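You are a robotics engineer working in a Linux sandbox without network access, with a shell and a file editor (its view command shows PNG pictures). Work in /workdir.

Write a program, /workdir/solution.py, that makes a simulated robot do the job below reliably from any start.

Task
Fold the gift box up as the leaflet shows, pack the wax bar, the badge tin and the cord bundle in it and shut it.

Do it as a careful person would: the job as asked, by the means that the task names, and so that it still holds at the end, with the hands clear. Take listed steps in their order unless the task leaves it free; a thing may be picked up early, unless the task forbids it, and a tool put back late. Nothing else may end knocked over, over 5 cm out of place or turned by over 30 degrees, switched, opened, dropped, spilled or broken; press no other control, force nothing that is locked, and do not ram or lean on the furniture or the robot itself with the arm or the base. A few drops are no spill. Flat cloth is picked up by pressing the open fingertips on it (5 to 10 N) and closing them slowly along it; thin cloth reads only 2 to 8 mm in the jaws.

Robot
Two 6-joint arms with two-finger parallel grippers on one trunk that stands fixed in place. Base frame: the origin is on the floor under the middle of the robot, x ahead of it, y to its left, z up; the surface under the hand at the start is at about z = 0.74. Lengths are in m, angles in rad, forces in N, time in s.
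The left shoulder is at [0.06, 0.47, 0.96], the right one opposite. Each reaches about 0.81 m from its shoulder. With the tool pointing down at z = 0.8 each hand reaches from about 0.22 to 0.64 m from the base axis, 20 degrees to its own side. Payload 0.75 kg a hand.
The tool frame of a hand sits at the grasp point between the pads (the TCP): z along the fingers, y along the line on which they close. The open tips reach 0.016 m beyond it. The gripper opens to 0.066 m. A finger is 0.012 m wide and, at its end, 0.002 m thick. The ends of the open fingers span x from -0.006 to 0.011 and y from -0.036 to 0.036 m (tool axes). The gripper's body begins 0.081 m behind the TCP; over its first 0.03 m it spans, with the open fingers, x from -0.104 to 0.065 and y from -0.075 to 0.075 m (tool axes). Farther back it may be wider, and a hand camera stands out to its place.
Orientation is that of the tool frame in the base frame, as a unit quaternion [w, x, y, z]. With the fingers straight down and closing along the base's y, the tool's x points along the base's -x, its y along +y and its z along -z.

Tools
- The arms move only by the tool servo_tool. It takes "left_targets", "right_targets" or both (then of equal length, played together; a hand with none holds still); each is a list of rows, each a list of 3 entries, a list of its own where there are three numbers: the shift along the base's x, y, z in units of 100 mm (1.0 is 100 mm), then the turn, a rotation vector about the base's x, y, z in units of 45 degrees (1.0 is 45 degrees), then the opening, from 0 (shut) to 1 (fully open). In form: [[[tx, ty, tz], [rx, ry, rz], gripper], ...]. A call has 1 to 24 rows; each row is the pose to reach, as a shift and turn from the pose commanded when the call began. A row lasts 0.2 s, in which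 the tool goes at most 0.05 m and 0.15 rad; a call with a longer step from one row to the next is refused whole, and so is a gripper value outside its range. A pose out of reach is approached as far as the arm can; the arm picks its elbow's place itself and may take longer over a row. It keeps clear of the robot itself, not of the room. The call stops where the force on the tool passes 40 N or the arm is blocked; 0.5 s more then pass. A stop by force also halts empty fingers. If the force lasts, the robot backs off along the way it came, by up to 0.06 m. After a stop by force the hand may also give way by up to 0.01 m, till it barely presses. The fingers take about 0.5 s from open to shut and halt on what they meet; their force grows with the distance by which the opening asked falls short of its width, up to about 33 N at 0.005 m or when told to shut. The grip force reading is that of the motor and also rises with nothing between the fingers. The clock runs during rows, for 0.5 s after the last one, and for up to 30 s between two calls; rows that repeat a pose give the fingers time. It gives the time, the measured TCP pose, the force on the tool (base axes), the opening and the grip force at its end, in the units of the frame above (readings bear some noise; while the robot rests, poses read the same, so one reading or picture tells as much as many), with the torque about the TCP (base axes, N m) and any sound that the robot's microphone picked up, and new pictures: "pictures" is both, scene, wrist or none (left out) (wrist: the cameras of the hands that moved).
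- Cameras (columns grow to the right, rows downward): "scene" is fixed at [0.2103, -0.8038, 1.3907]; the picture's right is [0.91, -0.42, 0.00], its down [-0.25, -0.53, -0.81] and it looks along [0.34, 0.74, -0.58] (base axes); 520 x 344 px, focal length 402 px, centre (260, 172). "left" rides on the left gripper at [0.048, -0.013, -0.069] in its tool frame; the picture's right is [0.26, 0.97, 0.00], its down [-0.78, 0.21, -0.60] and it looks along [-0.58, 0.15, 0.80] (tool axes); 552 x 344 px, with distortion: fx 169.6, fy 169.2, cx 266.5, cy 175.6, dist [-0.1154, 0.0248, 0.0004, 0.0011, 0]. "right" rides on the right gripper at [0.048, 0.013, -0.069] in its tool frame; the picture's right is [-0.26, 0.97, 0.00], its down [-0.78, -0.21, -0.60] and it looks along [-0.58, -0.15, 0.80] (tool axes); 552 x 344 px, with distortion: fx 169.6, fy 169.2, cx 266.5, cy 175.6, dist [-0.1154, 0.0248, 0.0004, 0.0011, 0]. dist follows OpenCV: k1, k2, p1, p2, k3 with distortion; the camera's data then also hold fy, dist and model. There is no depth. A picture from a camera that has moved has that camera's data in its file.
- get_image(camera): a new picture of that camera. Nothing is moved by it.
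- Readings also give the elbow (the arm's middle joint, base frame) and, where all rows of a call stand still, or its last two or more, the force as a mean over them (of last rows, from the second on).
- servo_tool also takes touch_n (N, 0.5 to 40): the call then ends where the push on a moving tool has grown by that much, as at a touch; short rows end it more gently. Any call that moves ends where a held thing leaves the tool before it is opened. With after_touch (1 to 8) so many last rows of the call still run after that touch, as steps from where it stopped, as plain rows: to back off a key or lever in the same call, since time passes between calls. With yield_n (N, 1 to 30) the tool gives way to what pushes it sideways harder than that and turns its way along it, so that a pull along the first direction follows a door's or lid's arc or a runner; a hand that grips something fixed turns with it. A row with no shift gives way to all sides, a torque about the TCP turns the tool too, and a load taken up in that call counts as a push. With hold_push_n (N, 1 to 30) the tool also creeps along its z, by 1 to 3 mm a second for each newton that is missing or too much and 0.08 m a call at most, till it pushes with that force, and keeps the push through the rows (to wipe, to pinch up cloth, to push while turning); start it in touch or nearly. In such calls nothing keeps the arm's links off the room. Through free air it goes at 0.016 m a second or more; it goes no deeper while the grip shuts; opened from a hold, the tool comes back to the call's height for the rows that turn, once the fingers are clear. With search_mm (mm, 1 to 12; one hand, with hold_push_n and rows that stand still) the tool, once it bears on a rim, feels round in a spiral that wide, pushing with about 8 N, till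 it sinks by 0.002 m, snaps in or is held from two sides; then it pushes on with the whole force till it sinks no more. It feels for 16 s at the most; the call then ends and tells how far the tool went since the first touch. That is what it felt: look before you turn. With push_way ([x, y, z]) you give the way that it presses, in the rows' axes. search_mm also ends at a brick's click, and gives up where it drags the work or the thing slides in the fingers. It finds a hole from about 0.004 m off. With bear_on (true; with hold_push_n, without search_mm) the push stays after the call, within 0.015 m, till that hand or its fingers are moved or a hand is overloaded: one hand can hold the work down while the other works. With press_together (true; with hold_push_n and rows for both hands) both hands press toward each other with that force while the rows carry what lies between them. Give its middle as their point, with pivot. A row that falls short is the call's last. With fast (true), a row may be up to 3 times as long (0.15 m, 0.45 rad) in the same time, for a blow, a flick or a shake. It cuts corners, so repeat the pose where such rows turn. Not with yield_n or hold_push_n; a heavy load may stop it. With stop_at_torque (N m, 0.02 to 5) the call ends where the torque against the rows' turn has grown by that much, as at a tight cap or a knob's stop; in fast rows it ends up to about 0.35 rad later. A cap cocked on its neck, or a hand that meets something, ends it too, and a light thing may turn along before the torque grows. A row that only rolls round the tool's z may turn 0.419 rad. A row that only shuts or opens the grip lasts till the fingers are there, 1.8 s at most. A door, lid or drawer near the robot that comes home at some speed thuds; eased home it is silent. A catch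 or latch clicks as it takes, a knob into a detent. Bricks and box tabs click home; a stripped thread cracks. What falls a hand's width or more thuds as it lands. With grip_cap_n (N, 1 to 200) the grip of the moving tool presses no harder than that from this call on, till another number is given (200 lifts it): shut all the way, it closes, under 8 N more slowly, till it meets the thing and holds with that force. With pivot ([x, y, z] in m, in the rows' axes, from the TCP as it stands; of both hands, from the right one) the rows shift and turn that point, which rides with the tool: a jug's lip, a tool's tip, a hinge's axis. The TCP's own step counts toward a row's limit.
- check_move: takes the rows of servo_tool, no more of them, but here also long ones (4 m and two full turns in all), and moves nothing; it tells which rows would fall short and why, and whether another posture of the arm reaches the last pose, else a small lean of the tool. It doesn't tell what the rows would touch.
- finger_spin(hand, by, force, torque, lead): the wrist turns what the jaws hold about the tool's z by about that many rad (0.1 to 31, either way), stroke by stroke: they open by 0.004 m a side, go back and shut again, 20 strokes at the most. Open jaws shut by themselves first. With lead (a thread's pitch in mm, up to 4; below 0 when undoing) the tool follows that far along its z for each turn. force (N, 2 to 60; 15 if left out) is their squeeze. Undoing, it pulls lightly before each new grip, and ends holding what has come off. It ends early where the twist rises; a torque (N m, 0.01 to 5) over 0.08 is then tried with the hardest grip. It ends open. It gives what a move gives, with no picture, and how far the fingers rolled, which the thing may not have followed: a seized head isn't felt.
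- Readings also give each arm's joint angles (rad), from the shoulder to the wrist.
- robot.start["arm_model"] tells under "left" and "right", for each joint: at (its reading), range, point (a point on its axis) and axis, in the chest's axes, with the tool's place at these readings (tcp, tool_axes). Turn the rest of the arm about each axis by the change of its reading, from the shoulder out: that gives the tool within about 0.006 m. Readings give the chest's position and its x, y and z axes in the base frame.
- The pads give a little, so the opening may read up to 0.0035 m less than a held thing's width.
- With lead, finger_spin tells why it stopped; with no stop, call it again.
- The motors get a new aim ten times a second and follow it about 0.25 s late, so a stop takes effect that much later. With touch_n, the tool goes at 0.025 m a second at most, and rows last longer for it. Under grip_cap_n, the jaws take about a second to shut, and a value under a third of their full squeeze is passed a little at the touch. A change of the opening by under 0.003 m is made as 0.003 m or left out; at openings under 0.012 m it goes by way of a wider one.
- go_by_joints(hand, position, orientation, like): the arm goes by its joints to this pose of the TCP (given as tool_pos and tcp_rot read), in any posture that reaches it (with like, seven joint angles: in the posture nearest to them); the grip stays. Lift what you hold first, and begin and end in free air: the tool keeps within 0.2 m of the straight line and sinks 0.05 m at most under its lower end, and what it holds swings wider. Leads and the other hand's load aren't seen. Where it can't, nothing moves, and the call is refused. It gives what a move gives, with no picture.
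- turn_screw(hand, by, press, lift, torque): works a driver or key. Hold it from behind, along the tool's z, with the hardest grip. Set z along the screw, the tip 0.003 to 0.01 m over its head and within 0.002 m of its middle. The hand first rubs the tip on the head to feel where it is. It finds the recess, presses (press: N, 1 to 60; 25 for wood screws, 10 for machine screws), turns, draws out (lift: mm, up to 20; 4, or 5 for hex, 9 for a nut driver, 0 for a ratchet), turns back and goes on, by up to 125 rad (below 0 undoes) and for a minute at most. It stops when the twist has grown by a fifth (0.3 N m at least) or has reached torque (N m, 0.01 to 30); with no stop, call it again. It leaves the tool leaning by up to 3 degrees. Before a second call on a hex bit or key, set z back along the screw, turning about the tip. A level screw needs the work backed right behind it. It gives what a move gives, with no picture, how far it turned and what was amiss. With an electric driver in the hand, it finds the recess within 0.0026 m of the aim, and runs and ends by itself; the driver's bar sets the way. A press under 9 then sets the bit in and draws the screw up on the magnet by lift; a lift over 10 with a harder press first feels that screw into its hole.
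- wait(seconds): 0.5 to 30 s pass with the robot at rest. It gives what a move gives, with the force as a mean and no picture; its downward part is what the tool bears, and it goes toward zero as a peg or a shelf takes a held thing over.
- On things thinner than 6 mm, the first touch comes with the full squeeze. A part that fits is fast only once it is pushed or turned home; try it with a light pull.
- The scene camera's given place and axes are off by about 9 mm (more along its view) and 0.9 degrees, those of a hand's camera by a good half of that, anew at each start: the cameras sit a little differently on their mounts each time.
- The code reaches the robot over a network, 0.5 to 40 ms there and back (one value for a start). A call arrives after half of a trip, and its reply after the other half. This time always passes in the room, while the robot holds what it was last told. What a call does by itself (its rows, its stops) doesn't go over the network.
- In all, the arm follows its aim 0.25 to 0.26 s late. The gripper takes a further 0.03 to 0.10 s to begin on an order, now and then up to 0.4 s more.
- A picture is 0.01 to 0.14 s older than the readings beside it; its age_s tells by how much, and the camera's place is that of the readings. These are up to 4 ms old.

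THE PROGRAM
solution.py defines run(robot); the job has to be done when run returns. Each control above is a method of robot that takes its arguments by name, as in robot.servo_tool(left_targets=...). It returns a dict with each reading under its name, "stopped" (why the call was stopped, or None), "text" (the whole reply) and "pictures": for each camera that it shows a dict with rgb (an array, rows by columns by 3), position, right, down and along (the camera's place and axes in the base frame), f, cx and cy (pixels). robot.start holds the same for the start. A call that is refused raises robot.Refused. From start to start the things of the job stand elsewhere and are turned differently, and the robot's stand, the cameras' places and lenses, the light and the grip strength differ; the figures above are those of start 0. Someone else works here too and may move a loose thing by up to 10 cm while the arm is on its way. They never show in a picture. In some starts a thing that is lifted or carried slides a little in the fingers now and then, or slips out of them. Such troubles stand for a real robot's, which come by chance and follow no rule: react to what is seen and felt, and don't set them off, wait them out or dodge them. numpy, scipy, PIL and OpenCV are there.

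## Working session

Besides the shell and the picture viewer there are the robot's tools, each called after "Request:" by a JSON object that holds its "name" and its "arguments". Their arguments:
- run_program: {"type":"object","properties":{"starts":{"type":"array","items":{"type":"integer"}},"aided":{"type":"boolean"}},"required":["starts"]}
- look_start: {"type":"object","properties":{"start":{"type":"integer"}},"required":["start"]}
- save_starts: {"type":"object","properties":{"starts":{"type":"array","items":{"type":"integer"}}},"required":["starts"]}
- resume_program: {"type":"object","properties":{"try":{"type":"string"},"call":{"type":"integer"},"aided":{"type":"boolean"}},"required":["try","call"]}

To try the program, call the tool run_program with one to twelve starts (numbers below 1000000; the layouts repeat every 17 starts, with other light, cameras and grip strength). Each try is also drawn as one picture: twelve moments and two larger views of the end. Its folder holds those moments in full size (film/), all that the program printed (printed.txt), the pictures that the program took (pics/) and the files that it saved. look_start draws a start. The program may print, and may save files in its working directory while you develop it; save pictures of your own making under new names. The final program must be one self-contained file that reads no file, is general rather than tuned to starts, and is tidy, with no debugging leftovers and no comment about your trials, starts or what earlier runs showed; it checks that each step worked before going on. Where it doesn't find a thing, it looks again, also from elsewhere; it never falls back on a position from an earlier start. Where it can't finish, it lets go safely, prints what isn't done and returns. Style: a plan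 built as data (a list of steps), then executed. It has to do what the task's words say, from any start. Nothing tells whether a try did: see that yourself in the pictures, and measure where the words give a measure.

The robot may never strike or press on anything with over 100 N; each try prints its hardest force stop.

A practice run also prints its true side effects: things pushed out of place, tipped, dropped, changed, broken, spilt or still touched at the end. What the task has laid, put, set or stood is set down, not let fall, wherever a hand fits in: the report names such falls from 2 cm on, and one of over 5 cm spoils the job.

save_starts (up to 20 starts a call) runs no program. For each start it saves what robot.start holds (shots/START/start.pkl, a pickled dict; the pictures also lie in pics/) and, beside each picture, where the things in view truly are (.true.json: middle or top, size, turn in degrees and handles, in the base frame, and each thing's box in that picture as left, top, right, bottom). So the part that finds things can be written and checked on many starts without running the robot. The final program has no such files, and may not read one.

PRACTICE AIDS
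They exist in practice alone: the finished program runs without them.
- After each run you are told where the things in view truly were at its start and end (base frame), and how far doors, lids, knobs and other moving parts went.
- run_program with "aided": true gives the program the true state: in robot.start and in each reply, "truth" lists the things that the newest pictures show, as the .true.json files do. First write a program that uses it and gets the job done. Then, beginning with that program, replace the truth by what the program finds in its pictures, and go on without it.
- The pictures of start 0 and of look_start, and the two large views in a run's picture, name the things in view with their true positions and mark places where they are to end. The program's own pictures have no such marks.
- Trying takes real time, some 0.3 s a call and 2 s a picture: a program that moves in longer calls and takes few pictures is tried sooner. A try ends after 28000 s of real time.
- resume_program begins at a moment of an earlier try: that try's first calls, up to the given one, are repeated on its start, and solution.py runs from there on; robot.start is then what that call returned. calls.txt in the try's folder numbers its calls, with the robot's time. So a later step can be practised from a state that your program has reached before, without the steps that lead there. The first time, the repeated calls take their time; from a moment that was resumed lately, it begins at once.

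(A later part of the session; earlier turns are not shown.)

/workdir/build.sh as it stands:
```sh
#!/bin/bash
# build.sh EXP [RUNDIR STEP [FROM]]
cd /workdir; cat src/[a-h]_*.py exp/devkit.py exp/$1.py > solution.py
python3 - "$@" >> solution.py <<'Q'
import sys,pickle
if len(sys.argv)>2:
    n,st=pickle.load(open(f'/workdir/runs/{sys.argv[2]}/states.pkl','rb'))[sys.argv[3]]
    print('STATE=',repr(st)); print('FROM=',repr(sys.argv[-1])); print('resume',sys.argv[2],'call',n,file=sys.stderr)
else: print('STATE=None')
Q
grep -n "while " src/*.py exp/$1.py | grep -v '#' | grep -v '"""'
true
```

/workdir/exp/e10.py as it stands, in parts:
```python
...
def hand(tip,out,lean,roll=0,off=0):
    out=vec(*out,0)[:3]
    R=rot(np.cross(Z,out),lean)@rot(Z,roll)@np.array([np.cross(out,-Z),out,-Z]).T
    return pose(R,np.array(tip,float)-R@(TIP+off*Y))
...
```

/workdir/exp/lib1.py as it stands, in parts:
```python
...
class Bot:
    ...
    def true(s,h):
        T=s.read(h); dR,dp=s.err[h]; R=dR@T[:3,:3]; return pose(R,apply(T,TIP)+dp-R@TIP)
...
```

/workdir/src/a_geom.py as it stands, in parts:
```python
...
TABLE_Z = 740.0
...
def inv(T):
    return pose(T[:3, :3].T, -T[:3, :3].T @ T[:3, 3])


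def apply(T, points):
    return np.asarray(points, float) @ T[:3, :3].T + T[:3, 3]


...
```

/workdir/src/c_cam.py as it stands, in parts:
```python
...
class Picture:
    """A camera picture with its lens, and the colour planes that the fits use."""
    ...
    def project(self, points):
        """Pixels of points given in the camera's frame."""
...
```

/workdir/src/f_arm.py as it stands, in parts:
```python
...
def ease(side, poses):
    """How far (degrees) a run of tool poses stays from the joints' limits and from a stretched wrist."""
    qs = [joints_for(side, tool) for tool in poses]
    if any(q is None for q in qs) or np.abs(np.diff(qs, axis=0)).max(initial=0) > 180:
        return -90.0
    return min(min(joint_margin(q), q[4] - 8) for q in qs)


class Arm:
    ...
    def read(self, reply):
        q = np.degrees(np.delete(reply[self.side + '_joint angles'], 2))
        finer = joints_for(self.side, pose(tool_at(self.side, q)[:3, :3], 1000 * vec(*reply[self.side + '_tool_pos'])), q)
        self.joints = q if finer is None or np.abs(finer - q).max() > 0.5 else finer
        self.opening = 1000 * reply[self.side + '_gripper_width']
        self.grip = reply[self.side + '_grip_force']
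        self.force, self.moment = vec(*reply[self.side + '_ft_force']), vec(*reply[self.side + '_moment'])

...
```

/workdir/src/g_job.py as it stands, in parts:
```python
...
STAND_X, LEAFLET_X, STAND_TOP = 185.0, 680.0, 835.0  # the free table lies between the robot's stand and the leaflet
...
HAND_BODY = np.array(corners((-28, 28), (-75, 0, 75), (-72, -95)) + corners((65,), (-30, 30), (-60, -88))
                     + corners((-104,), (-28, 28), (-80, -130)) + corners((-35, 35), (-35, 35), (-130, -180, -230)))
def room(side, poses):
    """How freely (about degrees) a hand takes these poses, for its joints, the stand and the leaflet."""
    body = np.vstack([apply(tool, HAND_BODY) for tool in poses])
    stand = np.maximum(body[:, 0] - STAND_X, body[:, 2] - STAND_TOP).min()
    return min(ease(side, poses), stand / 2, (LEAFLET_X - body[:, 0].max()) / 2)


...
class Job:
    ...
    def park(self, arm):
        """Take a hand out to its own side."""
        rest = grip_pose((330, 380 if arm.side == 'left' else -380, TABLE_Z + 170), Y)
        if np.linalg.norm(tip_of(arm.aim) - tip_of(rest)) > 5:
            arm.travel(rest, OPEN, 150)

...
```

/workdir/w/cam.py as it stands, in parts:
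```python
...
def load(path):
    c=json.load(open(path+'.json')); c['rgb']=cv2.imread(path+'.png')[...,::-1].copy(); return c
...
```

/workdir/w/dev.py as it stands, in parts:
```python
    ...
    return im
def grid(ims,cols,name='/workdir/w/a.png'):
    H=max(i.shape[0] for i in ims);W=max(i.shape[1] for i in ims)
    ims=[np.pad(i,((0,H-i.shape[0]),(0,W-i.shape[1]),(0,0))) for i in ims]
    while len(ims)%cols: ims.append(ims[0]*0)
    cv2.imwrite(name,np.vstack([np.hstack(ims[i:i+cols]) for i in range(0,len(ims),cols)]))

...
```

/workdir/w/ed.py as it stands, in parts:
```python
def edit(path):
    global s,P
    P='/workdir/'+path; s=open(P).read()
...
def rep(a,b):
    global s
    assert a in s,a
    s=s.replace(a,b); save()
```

```bash
cd /workdir; cat src/g_job.py src/h_job.py
```

```text
# ---------------------------------------------------------------- the job

REACH = {'side': 51.0, 'inner': 55.0, 'flap': 43.0, 'wing': 43.0}  # from a flap's crease to its free edge
STAND_X, LEAFLET_X, STAND_TOP = 185.0, 680.0, 835.0  # the free table lies between the robot's stand and the leaflet
TURNING_PLACE = flat_pose(510, -450, 90)
MIDDLE = flat_pose(340, 0, 180)  # where both hands reach the box
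UPRIGHT_REACH, LEANING_REACH = 570.0, 730.0  # from a shoulder, with the fingers straight down and slanted
HANDOVER = (385.0, 35.0)
SLOTS = ((445, 320), (545, 320), (520, 220), (505, 135), (590, 310), (560, 230))
ITEM_GRIP = grip_pose((0, 0, 4), Y)


def cosd(angle):
    return np.cos(np.radians(angle))


def sind(angle):
    return np.sin(np.radians(angle))


def set_of(bend):
    """The angle that a crease keeps after it has been held bent."""
    return max(0.62 * (bend - 8), 0)


HAND_BODY = np.array(corners((-28, 28), (-75, 0, 75), (-72, -95)) + corners((65,), (-30, 30), (-60, -88))
                     + corners((-104,), (-28, 28), (-80, -130)) + corners((-35, 35), (-35, 35), (-130, -180, -230)))


def room(side, poses):
    """How freely (about degrees) a hand takes these poses, for its joints, the stand and the leaflet."""
    body = np.vstack([apply(tool, HAND_BODY) for tool in poses])
    stand = np.maximum(body[:, 0] - STAND_X, body[:, 2] - STAND_TOP).min()
    return min(ease(side, poses), stand / 2, (LEAFLET_X - body[:, 0].max()) / 2)


def distance(arm, place):
    return np.linalg.norm((place[:3, 3] - shoulder_of(arm.side))[:2])


def stretched(arm, point):
    """The tool with its tips at a point, slanted as much as the reach demands."""
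    back = (shoulder_of(arm.side) - point)[:2]
    return grip_pose(point, back, np.degrees(np.arcsin(np.clip((np.linalg.norm(back) - 560) / 225, 0, 0.75))), -90)


def nearer(place, by_right):
    """Where to slide a far item so that the left hand can take it."""
    shoulder = shoulder_of('left')[:2]
    return HANDOVER if by_right else shoulder + (UPRIGHT_REACH - 35) * unit(place[:2, 3] - shoulder)


class Flap:
    """Tool poses, in the box frame, for raising a flap that lies on the table."""

    def __init__(self, crease, roll):
        panel = PANELS['rim' if crease == 'inner' else crease]
        self.crease, self.point, self.way, self.roll = crease, panel.point, panel.way, roll
        self.length = REACH[crease.rstrip('+-')]

    def at(self, out, height):
        return self.point + out * self.way + (height - CARD / 2) * Z

    def by_outer_tip(self, out, height, lean, opening):
        return grip_pose(self.at(out, height), -self.way, lean, self.roll, -opening / 2)

    def by_inner_tip(self, inset, height, lean, opening):
        return grip_pose(self.at(-inset, CARD + height + 2.2 * max(sind(lean), 0)), -self.way, lean, self.roll, opening / 2)

    def pinch(self, radius, angle):
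        return grip_pose(self.at(radius * cosd(angle), CARD / 2 + radius * sind(angle)), -self.way, angle - 90, self.roll)

    def sweep(self):
        return [self.by_inner_tip(15, 0, 40, OPEN)] + [self.pinch(24, angle) for angle in range(135, 44, -15)]

    def levering(self, inset, lean):
        """With the inner tip on the blank and the flap's edge on the outer finger: the flap's angle and the opening."""
        lead = np.degrees(np.arcsin((CARD / 2 + inset * sind(lean)) / self.length))
        return lean + lead, inset * cosd(lean) + self.length * cosd(lead)


class Job:
    def __init__(self, robot):
        self.robot = robot
        self.arms = {side: Arm(robot, side) for side in ('right', 'left')}
        self.first = [Picture(name, robot.start['pictures'][name], self.arms[name].joints if name in self.arms else None)
                      for name in ('scene', 'right', 'left')]
        self.estimate = Estimate({p.name: fit_mount(p.name, [(p, self.arms[p.name].opening)])[0] for p in self.first[1:]})
        self.places = {}
        for arm in self.arms.values():
            arm.estimate = self.estimate
            arm.synchronise()

    @property
    def box(self):
        return self.estimate.box

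    @property
    def angles(self):
        return self.estimate.angles

    @property
    def right(self):
        return self.arms['right']

    @property
    def left(self):
        return self.arms['left']

    # ------------------------------------------------------------ looking

    def refind(self, pictures, shift, turn):
        estimate = self.estimate
        for place in estimate.search(pictures, shift, turn):
            before = estimate.x.copy(), estimate.P.copy()
            estimate.expect_box(place, 15, 5)
            if any([estimate.update(picture) for picture in pictures]):
                return True
            estimate.x, estimate.P = before
        return False

    def glance(self, arm, which='wrist'):
        return any([self.estimate.update(picture) for picture in arm.pictures(which)])

    def look(self, arm, which='wrist'):
        """Bring the estimate up to date; where the box is not as expected, search for it, also from higher up."""
        if self.glance(arm, which):
            return
        for attempt in range(3):
            if self.refind(arm.pictures('both'), 140, 36):
                return
            arm.travel(grip_pose(tip_of(arm.aim) * (1, 1, 0) + (-20 * attempt, 0, TABLE_Z + 150), Y), OPEN)
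        raise Trouble('the box is not to be seen')

    def find_box(self):
        self.estimate.expect_box(flat_pose(450, -150, 0), 15, 5)
        if not self.refind(self.first, 220, 180):
            raise Trouble('the box is not to be seen')
        self.near, self.far = '+-' if self.box[0, 0] < 0 else '-+'

    def park(self, arm):
        """Take a hand out to its own side."""
        rest = grip_pose((330, 380 if arm.side == 'left' else -380, TABLE_Z + 170), Y)
        if np.linalg.norm(tip_of(arm.aim) - tip_of(rest)) > 5:
            arm.travel(rest, OPEN, 150)

    def make_way(self, arm):
        self.park(self.left if arm is self.right else self.right)

    def easiest(self, arm, options, poses):
        """The option whose poses suit the arm best."""
        def merit(option):
            run = poses(option)
            q = joints_for(arm.side, run[0])
            return min(room(arm.side, run), 15) - (9 if q is None else np.abs(q - arm.aim_joints).max() / 60)
        return max(options, key=merit)

    # ------------------------------------------------------------ moving the box

    def place_for(self, crease, yaws):
        """A place for the box at which the right hand can work this crease freely."""
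        poses = np.array(list(panel_poses(self.angles).values()))[EDGE_PANEL[::4]]
        card = np.einsum('nij,nj->ni', poses[:, :3, :3], EDGE_POINT[::4]) + poses[:, :3, 3]
        sweeps = [Flap(crease, roll).sweep() for roll in (0, 180)]

        def merit(box):
            spread = apply(box, card)
            border = min(spread[:, 0].min() - STAND_X, LEAFLET_X - spread[:, 0].max(), spread[:, 1].min() + 830) / 2 + 10
            free = max(room('right', [box @ tool for tool in sweep]) for sweep in sweeps)
            way = np.linalg.norm((box - self.box)[:2, 3]) + 3 * abs(wrap(yaw_of(box) - yaw_of(self.box)))
            return min(free, border, 16) - way / 100 - max(spread[:, 1].max() + 80, 0) / 10
        hinge = inv(pose(p=PANELS[crease].point * (1, 1, 0)))
        places = [flat_pose(x, y, yaw) @ hinge for x in (365, 385, 405) for y in range(-560, -230, 45) for yaw in yaws]
        return max(places, key=merit)

    def drag_box(self, arm, target):
        """Slide the flat blank a stretch toward a place, with the fingertips pressed on it."""
        def on_card(height):
            return grip_pose(apply(self.box, (*spot, CARD + height)), Y)
        spot = min(((0, -30), (0, 30), (0, 190), (0, 230)),
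                   key=lambda xy: abs(np.linalg.norm(apply(self.box, (*xy, 0)) - shoulder_of(arm.side)) - 450))
        arm.travel(on_card(55), OPEN, 55)
        self.look(arm)
        arm.follow(Stop(on_card(40)), Stop(on_card(6)))
        arm.press(on_card(0), 15)
        shift = (target - self.box)[:3, 3] * (1, 1, 0)
        shift = unit(shift) * min(np.linalg.norm(shift), 140)
        arm.follow(Stop(pose(p=shift + 15 * unit(shift)) @ arm.aim), speed=12)
        self.estimate.expect_box(pose(p=shift) @ self.box, 14, 4)
        arm.follow(Stop(arm.tool, push=NO_PUSH), Stop(raised(arm.tool, 75)))
        self.look(arm, 'both')

    def carry_box(self, arm, walls, places):
        """Slide the box through some places by one of its standing walls."""
        def on_wall(box, flap, height=0):
            return raised(box @ flap.pinch(24, 90), height)
        flap = self.easiest(arm, [Flap(wall, roll) for wall in walls for roll in (0, 180)],
                            lambda f: [on_wall(box, f, 30) for box in (self.box, *places)])
        arm.travel(on_wall(self.box, flap, 55), 50, 75)
        self.look(arm)
        arm.follow(Stop(on_wall(self.box, flap)))
        arm.follow(Stop(opening=0), grip_cap_n=200)
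        if 0.5 < arm.opening < 9:
            arm.follow(*(Stop(on_wall(box, flap)) for box in places), speed=16, turn=3)
            self.estimate.expect_box(places[-1], 6, 3)
        arm.follow(Stop(opening=50), Stop(), Stop(raised(arm.aim, 55)))
        self.look(arm, 'both')

    def bring_box(self, place, within=35):
        """Move the box to a place, unless it is about there."""
        walls = [wall for wall in ('side+', 'side-') if self.angles[wall] > 60]
        for _ in range(10):
            turn = wrap(yaw_of(place) - yaw_of(self.box))
            if np.linalg.norm((place - self.box)[:2, 3]) < within and (abs(turn) < within / 4 or not walls):
                return
            self.make_way(self.right)
            if walls:
                self.carry_box(self.right, walls, [TURNING_PLACE, place] if abs(turn) > 90 else [place])
            else:
                self.drag_box(self.right, place)
        raise Trouble('the box does not move')

    # ------------------------------------------------------------ folding

    def look_at_flap(self, arm, flap):
        arm.travel(self.box @ flap.by_outer_tip(flap.length - 10, 80, 0, OPEN), OPEN, 70)
        self.look(arm)

    def pry(self, arm, flap):
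        """Lift a flat flap: one fingertip holds the blank down while the other finger levers the edge up."""
        def fork(lean, opening=OPEN, height=0):
            return self.box @ flap.by_inner_tip(inset, height, lean, opening)

        def lever(lean):
            span = flap.levering(inset, lean)[1]
            return Stop(fork(lean, span), span - 11)

        def level_by_feel():
            for lean in np.arange(-3.4, -0.9, 0.4):
                arm.follow(Stop(fork(lean)))
                if arm.moment @ self.box[:3, :3] @ np.cross(flap.way, Z) < -0.33:
                    return lean
        inset = min(OPEN - flap.length - 3, 17)
        arm.follow(Stop(fork(-3.8, height=30), OPEN), Stop(fork(-3.8, height=10)))
        self.look(arm)
        arm.approach(fork(-3.8, height=25), fork(-3.8, height=4), 1.6)
        arm.press(fork(-3.8, height=1.4), 24)
        inset = (flap.point - apply(inv(self.box), tip_of(arm.tool))) @ flap.way + OPEN / 2
        level = level_by_feel()
        reached = 0
        if level is not None:
            arm.bear(25)
            arm.follow(lever(level), Stop(), Stop(), Stop(), grip_cap_n=15)
            for last, lean in zip((level, 11, 19, 27), (11, 19, 27, 35)):
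                if arm.grip < 5:
                    break
                arm.follow(*map(lever, np.linspace(last, lean, 4)[1:]), turn=1.3)
                arm.bear(25)
                if arm.grip >= 5:
                    reached = flap.levering(inset, lean)[0]
                    arm.wait(8 if lean == 35 else 3)
            arm.follow(Stop(opening=min(arm.opening + 3, OPEN), push=0.5 * arm.push), Stop(), grip_cap_n=200)
        arm.follow(Stop(push=NO_PUSH), Stop(raised(arm.aim, 4), OPEN), Stop(), Stop(raised(arm.aim, 60)))
        return reached

    def bend(self, arm, flap, rest, angle=139):
        """Pinch a flap that stands off the table and bend it over, long enough for the crease to set."""
        out, height = flap.length * cosd(rest), flap.length * sind(rest)
        if rest < 55:
            first, depth = 45, min((height - 4) / sind(50), flap.length - 20)
            tip = (out - depth * cosd(50), height - depth * sind(50))
            entry = [self.box @ flap.by_outer_tip(*place, -45, 44) for place in ((out + 12, 50), (out + 8, tip[1]), tip)]
        else:
            first, depth = max(rest, 70), flap.length - 22
            entry = [self.box @ flap.pinch(radius, first) for radius in (flap.length + 15, flap.length - depth)]
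        radius = flap.length - depth
        arm.follow(Stop(entry[0], 44))
        arm.follow(*map(Stop, entry[1:]), speed=8)
        arm.follow(Stop(self.box @ flap.pinch(radius, first), 14), Stop(opening=0), Stop(), Stop(), speed=4)
        held = 0.5 < arm.opening < 9
        if held:
            self.estimate.expect_box(self.box, 7, 2)
            self.estimate.expect_crease(flap.crease, first - 5, 5)
            if self.glance(arm):
                out = (apply(inv(self.box), tip_of(arm.tool)) - flap.point) @ flap.way
                radius = np.clip(out / cosd(first), 18, flap.length - 8) if first < 60 else radius
            arm.follow(*(Stop(self.box @ flap.pinch(radius, a), push=-5 * Z) for a in np.linspace(first, angle, 8)), turn=2.2)
            arm.wait(10)
            arm.follow(Stop(self.box @ flap.pinch(radius, 108), push=NO_PUSH), Stop(self.box @ flap.pinch(radius, 85)))
        arm.follow(Stop(opening=40), Stop(), Stop(raised(arm.aim, 50)))
        return angle if held else 0

    def fold(self, crease, wanted, *yaws):
        """Stand up a flap that lies on the table."""
        arm, bent = self.right, 1
        place = self.place_for(crease, yaws or [yaw_of(self.box)])
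        for _ in range(8):
            self.bring_box(place)
            flap = self.easiest(arm, [Flap(crease, roll) for roll in (0, 180)], lambda f: [self.box @ t for t in f.sweep()])
            self.look_at_flap(arm, flap)
            rest = self.angles[crease]
            if rest >= wanted:
                return
            bent = self.bend(arm, flap, rest) if rest > (18 if bent else 30) else self.pry(arm, flap)
            self.estimate.expect_box(self.box, 6, 2)
            self.estimate.expect_crease(crease, max(set_of(bent), rest), 7)
        raise Trouble(f'the {crease} does not stay up')

    def hold_down(self, arm, y, force):
        """Set a hand's open fingertips on the blank's middle line, its camera toward the tray, and bear on them."""
        def on_card(height):
            return self.box @ grip_pose((0, y, CARD + height), np.sign(-y) * -X)
        arm.travel(on_card(70), OPEN, 90)
        self.look(arm)
        arm.follow(Stop(on_card(25)), Stop(on_card(6)))
        arm.press(on_card(0), force)

    def lift_off(self, arm, height=80):
        arm.follow(Stop(push=NO_PUSH), Stop(raised(arm.aim, height)))

    def turn_ear(self, arm, ear):
        """Pinch an ear from above and swing it inward, long enough for its crease to set."""
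        sx, sy = np.sign(PANELS[ear].point[:2])

        def pinch(roll, angle, height=0, out=0):
            hinge = vec(sx * HALF_W, sy * EAR_Y, 0)
            grip = grip_pose(hinge + (sx * out, sy * 36, 30 + height), X, 0, roll)
            return self.box @ turn_about(hinge, Z, sx * sy * angle) @ grip
        rest = self.angles[ear]
        angles = np.linspace(rest, 143, 9)
        roll = self.easiest(arm, (0, 180), lambda r: [pinch(r, a) for a in angles])
        arm.travel(pinch(roll, rest, 50), 40, 80)
        self.look(arm)
        before = self.box
        arm.follow(Stop(pinch(roll, rest, 30, 5)), Stop(pinch(roll, rest, 0, 3)), speed=12)
        arm.follow(Stop(pinch(roll, rest), 0), Stop(), Stop(), grip_cap_n=200)
        held = 0.5 < arm.opening < 9
        if held:
            arm.follow(*(Stop(pinch(roll, a)) for a in angles[1:]), turn=3.2)
            arm.wait(8)
            held = 0.5 < arm.opening < 9
            arm.follow(*(Stop(pinch(roll, a)) for a in np.linspace(143, 84, 4)[1:]))
        arm.follow(Stop(opening=26), Stop(), Stop(raised(arm.aim, 55)))
        self.estimate.expect_box(before, 4, 3)
        if held:
            self.estimate.expect_crease(ear, set_of(143), 5)
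        self.look(arm, 'both')
        if held:
            slip = sx * sy * wrap(yaw_of(self.box) - yaw_of(before))
            self.estimate.expect_crease(ear, min(self.angles[ear], set_of(143 - slip)), 3)

    def tuck_ears(self, end):
        """Swing both ears of the back or the front inward while the other hand holds the blank."""
        arm, holder, spot = (self.right, self.left, -160) if end == 'back' else (self.left, self.right, 210)
        ears = [ear for ear in (end + ' ear+', end + ' ear-') if self.angles[ear] < 68]
        self.bring_box(MIDDLE, 20)
        self.park(arm)
        self.hold_down(holder, spot, 16)
        for ear in ears * 2:
            if self.angles[ear] < 68:
                self.turn_ear(arm, ear)
        self.lift_off(holder)
        if min(self.angles[ear] for ear in ears) < 68:
            raise Trouble(f'the {end} ears do not stay in')

    # ------------------------------------------------------------ the things to pack

    def spot(self, item, pictures):
        """Note where the pictures show an item best; gives by how much its outline missed."""
        found = [item.locate(picture, self.estimate.camera(picture)) for picture in pictures]
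        found = [(miss + 3 * (picture.name == 'scene'), place) for picture, (place, miss) in zip(pictures, found)]
        miss, place = min(found, key=lambda fit: fit[0])
        if miss < 30:
            self.places[item.name] = place
        return miss

    def search_for(self, item):
        """Look for an item from high above the table, with one hand after the other."""
        for side, x, y in (('left', 420, 250), ('left', 420, 80), ('right', 420, -110), ('right', 420, -330)):
            arm = self.arms[side]
            self.make_way(arm)
            arm.travel(grip_pose((x, y, TABLE_Z + 190), Y), OPEN, 150)
            if self.spot(item, arm.pictures('both')) < 12:
                return
        raise Trouble(f'the {item.name} is not to be seen')

    def sight(self, arm, item):
        """Hover over an item till the hand's camera shows it whole; False if it lies out of this hand's reach."""
        for attempt in range(5):
            before = self.places[item.name]
            if distance(arm, before) > LEANING_REACH:
                return False
            arm.travel(stretched(arm, before[:3, 3] + (85 + 15 * attempt) * Z), OPEN, 85)
            miss = self.spot(item, arm.pictures('both' if attempt else 'wrist'))
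            if miss < 3 + attempt and np.linalg.norm((self.places[item.name] - before)[:3, 3]) < 40:
                return True
            if miss >= 30 and attempt:
                self.search_for(item)
                self.make_way(arm)
        raise Trouble(f'the {item.name} is not to be made out')

    def drag_item(self, arm, item, goal):
        """Slide an item with the shut fingertips pressed on its top."""
        start = self.places[item.name][:3, 3]
        path = [start + t * (vec(*goal, TABLE_Z) - start) for t in np.linspace(0, 1, 6)]
        arm.follow(Stop(stretched(arm, start + 50 * Z), 0), Stop(stretched(arm, start + 26 * Z)))
        arm.press(stretched(arm, start + 19 * Z), 9)
        arm.follow(*(Stop(stretched(arm, point + 19 * Z)) for point in path), speed=10, turn=2.5)
        arm.follow(Stop(arm.tool, push=NO_PUSH), Stop(raised(arm.tool, 60)))
        self.places[item.name] = flat_pose(*tip_of(arm.tool)[:2], yaw_of(self.places[item.name]))

    def draw_near(self, item):
        """Get an item under the left hand, within its reach from straight above."""
        for _ in range(7):
            place = self.places[item.name]
            far = distance(self.left, place) > max(distance(self.right, place), LEANING_REACH - 30)
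            arm = self.right if far else self.left
            self.make_way(arm)
            if not self.sight(arm, item):
                continue
            if arm is self.left and distance(arm, self.places[item.name]) < UPRIGHT_REACH:
                return
            self.drag_item(arm, item, nearer(self.places[item.name], far))
        raise Trouble(f'the {item.name} stays out of reach')

    def pick(self, item):
        """Take an item up with the left hand."""
        arm = self.left
        for _ in range(4):
            self.draw_near(item)
            grips = [self.places[item.name] @ pose(rot(Z, turn)) @ ITEM_GRIP for turn in range(0, 360, item.symmetry)]
            grip = self.easiest(arm, grips, lambda tool: [raised(tool, 60), tool])
            arm.travel(raised(grip, 60), OPEN, 60)
            if self.spot(item, arm.pictures()) > 7:
                continue
            grips = [self.places[item.name] @ pose(rot(Z, turn)) @ ITEM_GRIP for turn in range(0, 360, item.symmetry)]
            seen = min(grips, key=lambda tool: np.linalg.norm(rotvec(tool @ inv(grip))))
            if np.linalg.norm((seen - grip)[:3, 3]) > 25 or np.linalg.norm(rotvec(seen @ inv(grip))) > 30:
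                continue
            arm.follow(Stop(raised(seen, 30)), Stop(seen), speed=9)
            if tip_of(arm.tool)[2] < tip_of(seen)[2] + 6:
                arm.follow(Stop(opening=0), Stop(), grip_cap_n=20)
                if self.holds(item):
                    return
            arm.follow(Stop(opening=OPEN), Stop(), Stop(raised(arm.aim, 70)))
        raise Trouble(f'the {item.name} could not be taken up')

    def holds(self, item):
        return abs(self.left.opening + 1.5 - item.width) < 6 and self.left.grip > 6

    def set_down(self, item, place):
        """Carry the held item to a place, lower it and let go; False if it left the fingers on the way."""
        arm = self.left
        grips = [place @ pose(rot(Z, turn)) @ ITEM_GRIP for turn in (0, 180)]
        grip = self.easiest(arm, grips, lambda tool: [raised(tool, 60), tool])
        arm.travel(raised(grip, 30), None, 34)
        kept = self.holds(item)
        if kept:
            arm.follow(Stop(raised(grip, 6)), Stop(grip, push=-2 * Z), speed=6)
            self.places[item.name] = place
        arm.follow(Stop(opening=item.width + 12), Stop(), Stop(raised(arm.aim, 70), push=NO_PUSH))
        return kept

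    def find_items(self):
        for item in ITEMS:
            if self.spot(item, self.first) >= 12:
                self.search_for(item)

    def clear_away(self):
        """Move the items to the left, out of the way of the folding and within the left hand's reach."""
        for item in sorted(ITEMS, key=lambda item: distance(self.left, self.places[item.name])):
            others = [self.places[other.name] for other in ITEMS if other is not item]
            taken = [place[:2, 3] for place in others]
            taken += [nearer(place, False) for place in others if UPRIGHT_REACH < distance(self.left, place) < LEANING_REACH]
            slot = max(SLOTS, key=lambda xy: min(np.linalg.norm(np.subtract(taken, xy), axis=1).min(), 100))
            for _ in range(4):
                self.pick(item)
                if self.set_down(item, flat_pose(*slot, 90)):
                    break
            else:
                raise Trouble(f'the {item.name} keeps slipping')
```

```bash
cd /workdir; python3 - <<'E'
import json,glob
for s in range(17):
    fs=glob.glob(f'shots/{s}/pics/*scene*.true.json')
    d=json.load(open(fs[0]))
    d=d if isinstance(d,list) else d.get('things',d)
    if s==0: print([t['name'] for t in d])
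    for t in d:
        if 'leaf' in t['name'] or 'guide' in t['name'] or 'card' in t['name']: print(s,t)
E
cat w/dry.py w/dryhooks.py; cat w/lg.sh; cat w/ed.py; cat w/show.py
```

```text
['gift box', 'wax bar', 'gift box inside', 'badge tin', 'cord bundle', 'gift box back wall', 'gift box right back ear', 'gift box left back ear', 'gift box lid', 'gift box right side', 'gift box left side', 'gift box right lid wing', 'gift box left lid wing', 'gift box front wall', 'gift box right front ear', 'gift box left front ear']
import sys,pickle,os
os.chdir('/workdir'); exec(open('solution.py').read())
class Fake:
    dry=True
    class Refused(Exception): pass
    def __init__(s,i):
        s.start=pickle.load(open(f'shots/{i}/start.pkl','rb')); s.t=0; s.w={'left':66,'right':66}; s.job=None
        s.q={h:np.degrees(np.delete(s.start[h+'_joint angles'],2)) for h in s.w}; s.cmd={h:tool_at(h,s.q[h]) for h in s.w}
    def attach(s,job):
        s.job=job
        for h,a in job.arms.items(): s.cmd[h]=a.sent; s.q[h]=a.joints
        exec(open('/workdir/w/dryhooks.py').read(),globals())
    def reply(s,pics={}):
        d={'text':'','stopped':None,'t':s.t,'pictures':pics}
        for h in s.w:
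            a=s.job and s.job.arms[h]; q=a.aim_joints if a else s.q[h]
            d.update({h+'_joint angles':np.insert(np.radians(q),2,0),h+'_tool_pos':tool_at(h,q)[:3,3]/1e3,h+'_ft_force':-a.push if a else [0,0,0],h+'_gripper_width':max(s.w[h],2.5)/1e3,h+'_grip_force':12,h+'_moment':[0,0,0] if not a else np.cross(unit(a.estimate.box[:3,3]-a.tool[:3,3]),Z)})
        return d
    def go_by_joints(s,hand,position,orientation):
        s.cmd[hand]=pose(Rotation.from_quat([*orientation[1:],orientation[0]]).as_matrix(),1e3*vec(*position)); s.t+=1.3; return s.reply()
    def servo_tool(s,pictures='none',**k):
        pics={}
        for h in s.w:
            if h+'_targets' not in k: continue
            rows=k[h+'_targets']; assert 1<=len(rows)<=24; C=last=s.cmd[h]
            for sh,tu,g in rows:
                T=pose(rot(45*vec(*tu))@C[:3,:3],C[:3,3]+100*vec(*sh))
                assert np.linalg.norm((T-last)[:3,3])<50 and np.linalg.norm(rotvec(T@inv(last)))<8.55,('row too long',(T-last)[:3,3],rotvec(T@inv(last)))
                last=T; s.w[h]=g*65.9; check(s,h,T)
            s.cmd[h]=last; s.t+=.2*len(rows)+.5
            if pictures in('wrist','both'): pics[h]=s.start['pictures'][h]
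            if pictures in('scene','both'): pics['scene']=s.start['pictures']['scene']
        return s.reply(pics)
    def wait(s,seconds): s.t+=seconds; return s.reply()
    def check_move(s,**k): return {'text':''}
def boxpts(x,y,z): return [(a,b,c) for a in np.linspace(*x,3) for b in np.linspace(*y,3) for c in z]
BODY=np.array(boxpts((-28,28),(-75,75),(-72,-95))+boxpts((35,65),(-30,30),(-60,-88))+boxpts((-104,-35),(-28,28),(-80,-130))+boxpts((-30,30),(-30,30),(-160,-200,-230)))
worst={}
def check(s,h,T):
    P=apply(T,BODY); o='left' if h=='right' else 'right'; tag=sys._getframe(2); 
    for what,v in (('table',P[:,2].min()-740),('slab',np.maximum(P[:,0]-185,P[:,2]-830).min()),('other',np.linalg.norm(P[:,None]-apply(s.cmd[o],BODY),axis=2).min()-25),('leaflet',680-P[:,0].max())):
        if v<8 and v<worst.get((what,D.spy.n),99): worst[what,D.spy.n]=round(v)
for i in sys.argv[1:]:
    worst.clear(); run(Fake(int(i))); print('close:',worst)
Job.glance=lambda self,arm,which='wrist': bool(arm.pictures(which))
Job._spot=getattr(Job,'_spot',Job.spot)
Job.spot=lambda self,item,pictures: self._spot(item,pictures) if pictures is getattr(self,'first',None) else 0
Job.holds=lambda self,item: True
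#!/bin/bash
# lg.sh RUN START [from-step] [grep -v pattern]
f=$(ls -d /workdir/runs/$(printf %03d $1)_start$2*)/log.txt
sed -n "/== ${3:-}/,\$p" $f | grep -Ev "${4:-^$}" | sed 's/\.follow//' | cut -c1-170
def edit(path):
    global s,P
    P='/workdir/'+path; s=open(P).read()
def save(): open(P,'w').write(s)
def swap(start,end,new):
    global s
    a=s.index(start); b=s.index(end,a) if end else len(s); s=s[:a]+new+s[b:]; save()
def rep(a,b):
    global s
    assert a in s,a
    s=s.replace(a,b); save()
# show.py RUN cols scale 12r 13s ...   pictures with the fitted model
exec(open('/workdir/w/dev.py').read())
log=loadlog(sys.argv[1]); ims=[]
for a in sys.argv[4:]:
    for e in log:
        if e['n']==int(a[:-1]) and e['name'][0]==a[-1]:
            im=drawfit(estimate_of(e),e['pic'],float(sys.argv[3])); cv2.putText(im,a,(4,14),0,.5,(0,255,255),1); ims.append(im); break
grid(ims,int(sys.argv[2]))
```

```bash
cd /workdir; cat > w/t30.py <<'E'
import pickle,sys
src=''.join(open(f'/workdir/src/{f}').read() for f in ('a_geom.py','b_box.py','c_cam.py'))
exec(src)
ims=[]
for s in range(17):
    st=pickle.load(open(f'/workdir/shots/{s}/start.pkl','rb'))
    p=Picture('scene',st['pictures']['scene'])
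    xs=np.arange(1000,100,-4.);ys=np.arange(480,-700,-4.)
    G=np.stack(np.meshgrid(xs,ys,indexing='ij'),-1); G=np.concatenate([G,np.full(G.shape[:2]+(1,),740.)],-1)
    uv=p.project(apply(inv(p.read_pose),G)).astype(np.float32)
    im=cv2.remap(np.ascontiguousarray(p.rgb[...,::-1]),uv[...,0],uv[...,1],cv2.INTER_LINEAR)
    for x in (680,780): cv2.line(im,(0,int((1000-x)/4)),(len(ys),int((1000-x)/4)),(0,0,255),1)
    for y in (200,0,-200): cv2.line(im,(int((480-y)/4),0),(int((480-y)/4),len(xs)),(0,255,255),1)
    cv2.putText(im,str(s),(3,14),0,.5,(0,255,0),2); ims.append(im[:150])
ims+= [ims[0]*0]*3
cv2.imwrite('/workdir/w/a.png',np.vstack([np.hstack(ims[i:i+4]) for i in range(0,20,4)]))
E
python3 w/t30.py
```

```text
(no output)
```

View /workdir/w/a.png

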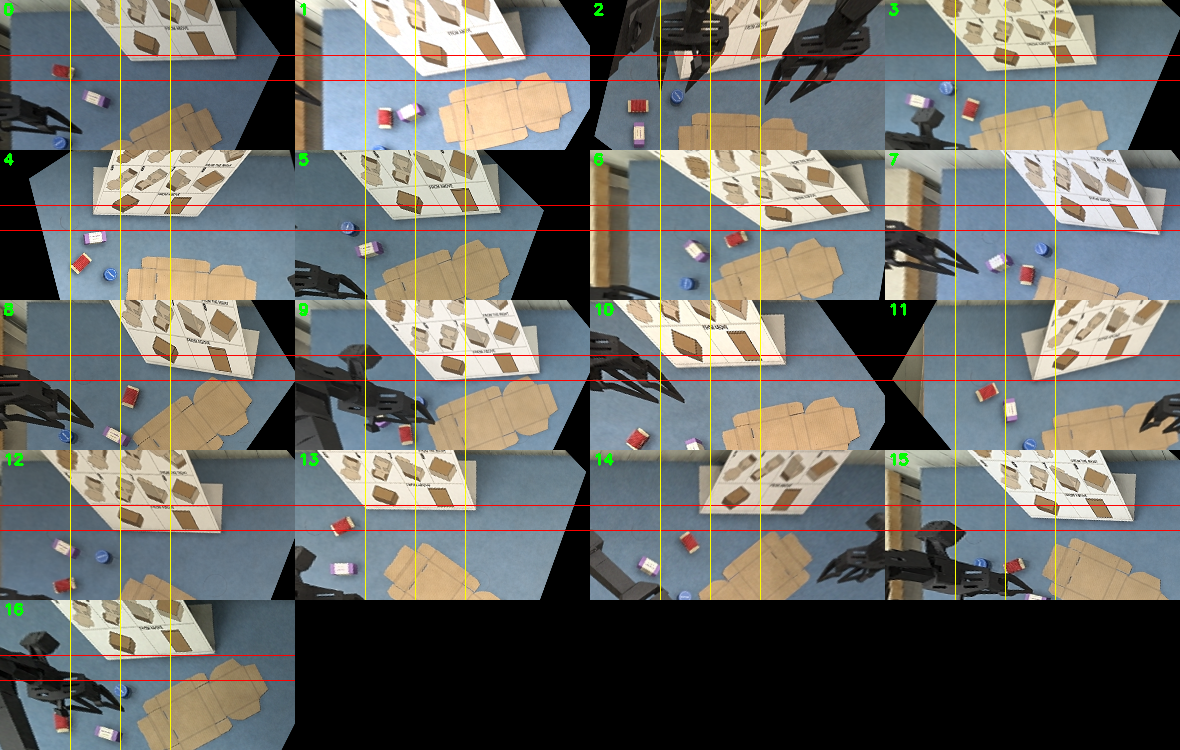

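```bash
cd /workdir; python3 - <<'E'
exec(open('w/ed.py').read())
edit('src/g_job.py')
rep('''    return min(ease(side, poses), stand / 2, (LEAFLET_X - body[:, 0].max()) / 2)
''','''    leaflet = np.min(LEAFLET_X + 0.35 * (body[:, 2] - TABLE_Z) - body[:, 0])
    return min(ease(side, poses), stand / 2, leaflet / 2)


def clearance(poses, other):
    """About how far a hand in these poses stays from the other hand."""
    body = np.vstack([apply(tool, HAND_BODY) for tool in poses])
    return np.linalg.norm(body[:, None] - apply(other, HAND_BODY), axis=2).min() - 25
''')
rep('''            return min(room(arm.side, run), 15) - (9 if q is None else np.abs(q - arm.aim_joints).max() / 60)
''','''            free = min(room(arm.side, run), clearance(run, self.other(arm).aim) / 2, 15)
            return free - (9 if q is None else np.abs(q - arm.aim_joints).max() / 60)
''')
rep('''        self.park(self.left if arm is self.right else self.right)
''','''        self.park(self.other(arm))
''')
rep('''    # ------------------------------------------------------------ looking
''','''    def other(self, arm):
        return self.left if arm is self.right else self.right

    # ------------------------------------------------------------ looking
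''')
edit('exp/devkit.py')
E
sed -i "s/('leaflet',680-P\[:,0\].max())/('leaflet',(680+.35*(P[:,2]-740)-P[:,0]+1e3*(P[:,1]>170)).min())/" w/dry.py
./build.sh f2; timeout 280 python3 w/dry.py 2 7 | grep -v '^#'
```

```text
== find at call 2
== park at call 2
== side1 at call 3
== side2 at call 49
== clear at call 88
== middle at call 129
== backears at call 138
== frontears at call 165
END call 193 real 6s 
close: {('slab', 38): 5, ('slab', 39): 7}
== find at call 2
== park at call 2
== side1 at call 3
== side2 at call 42
== clear at call 81
== middle at call 141
== backears at call 150
== frontears at call 177
END call 205 real 6s 
close: {}
```

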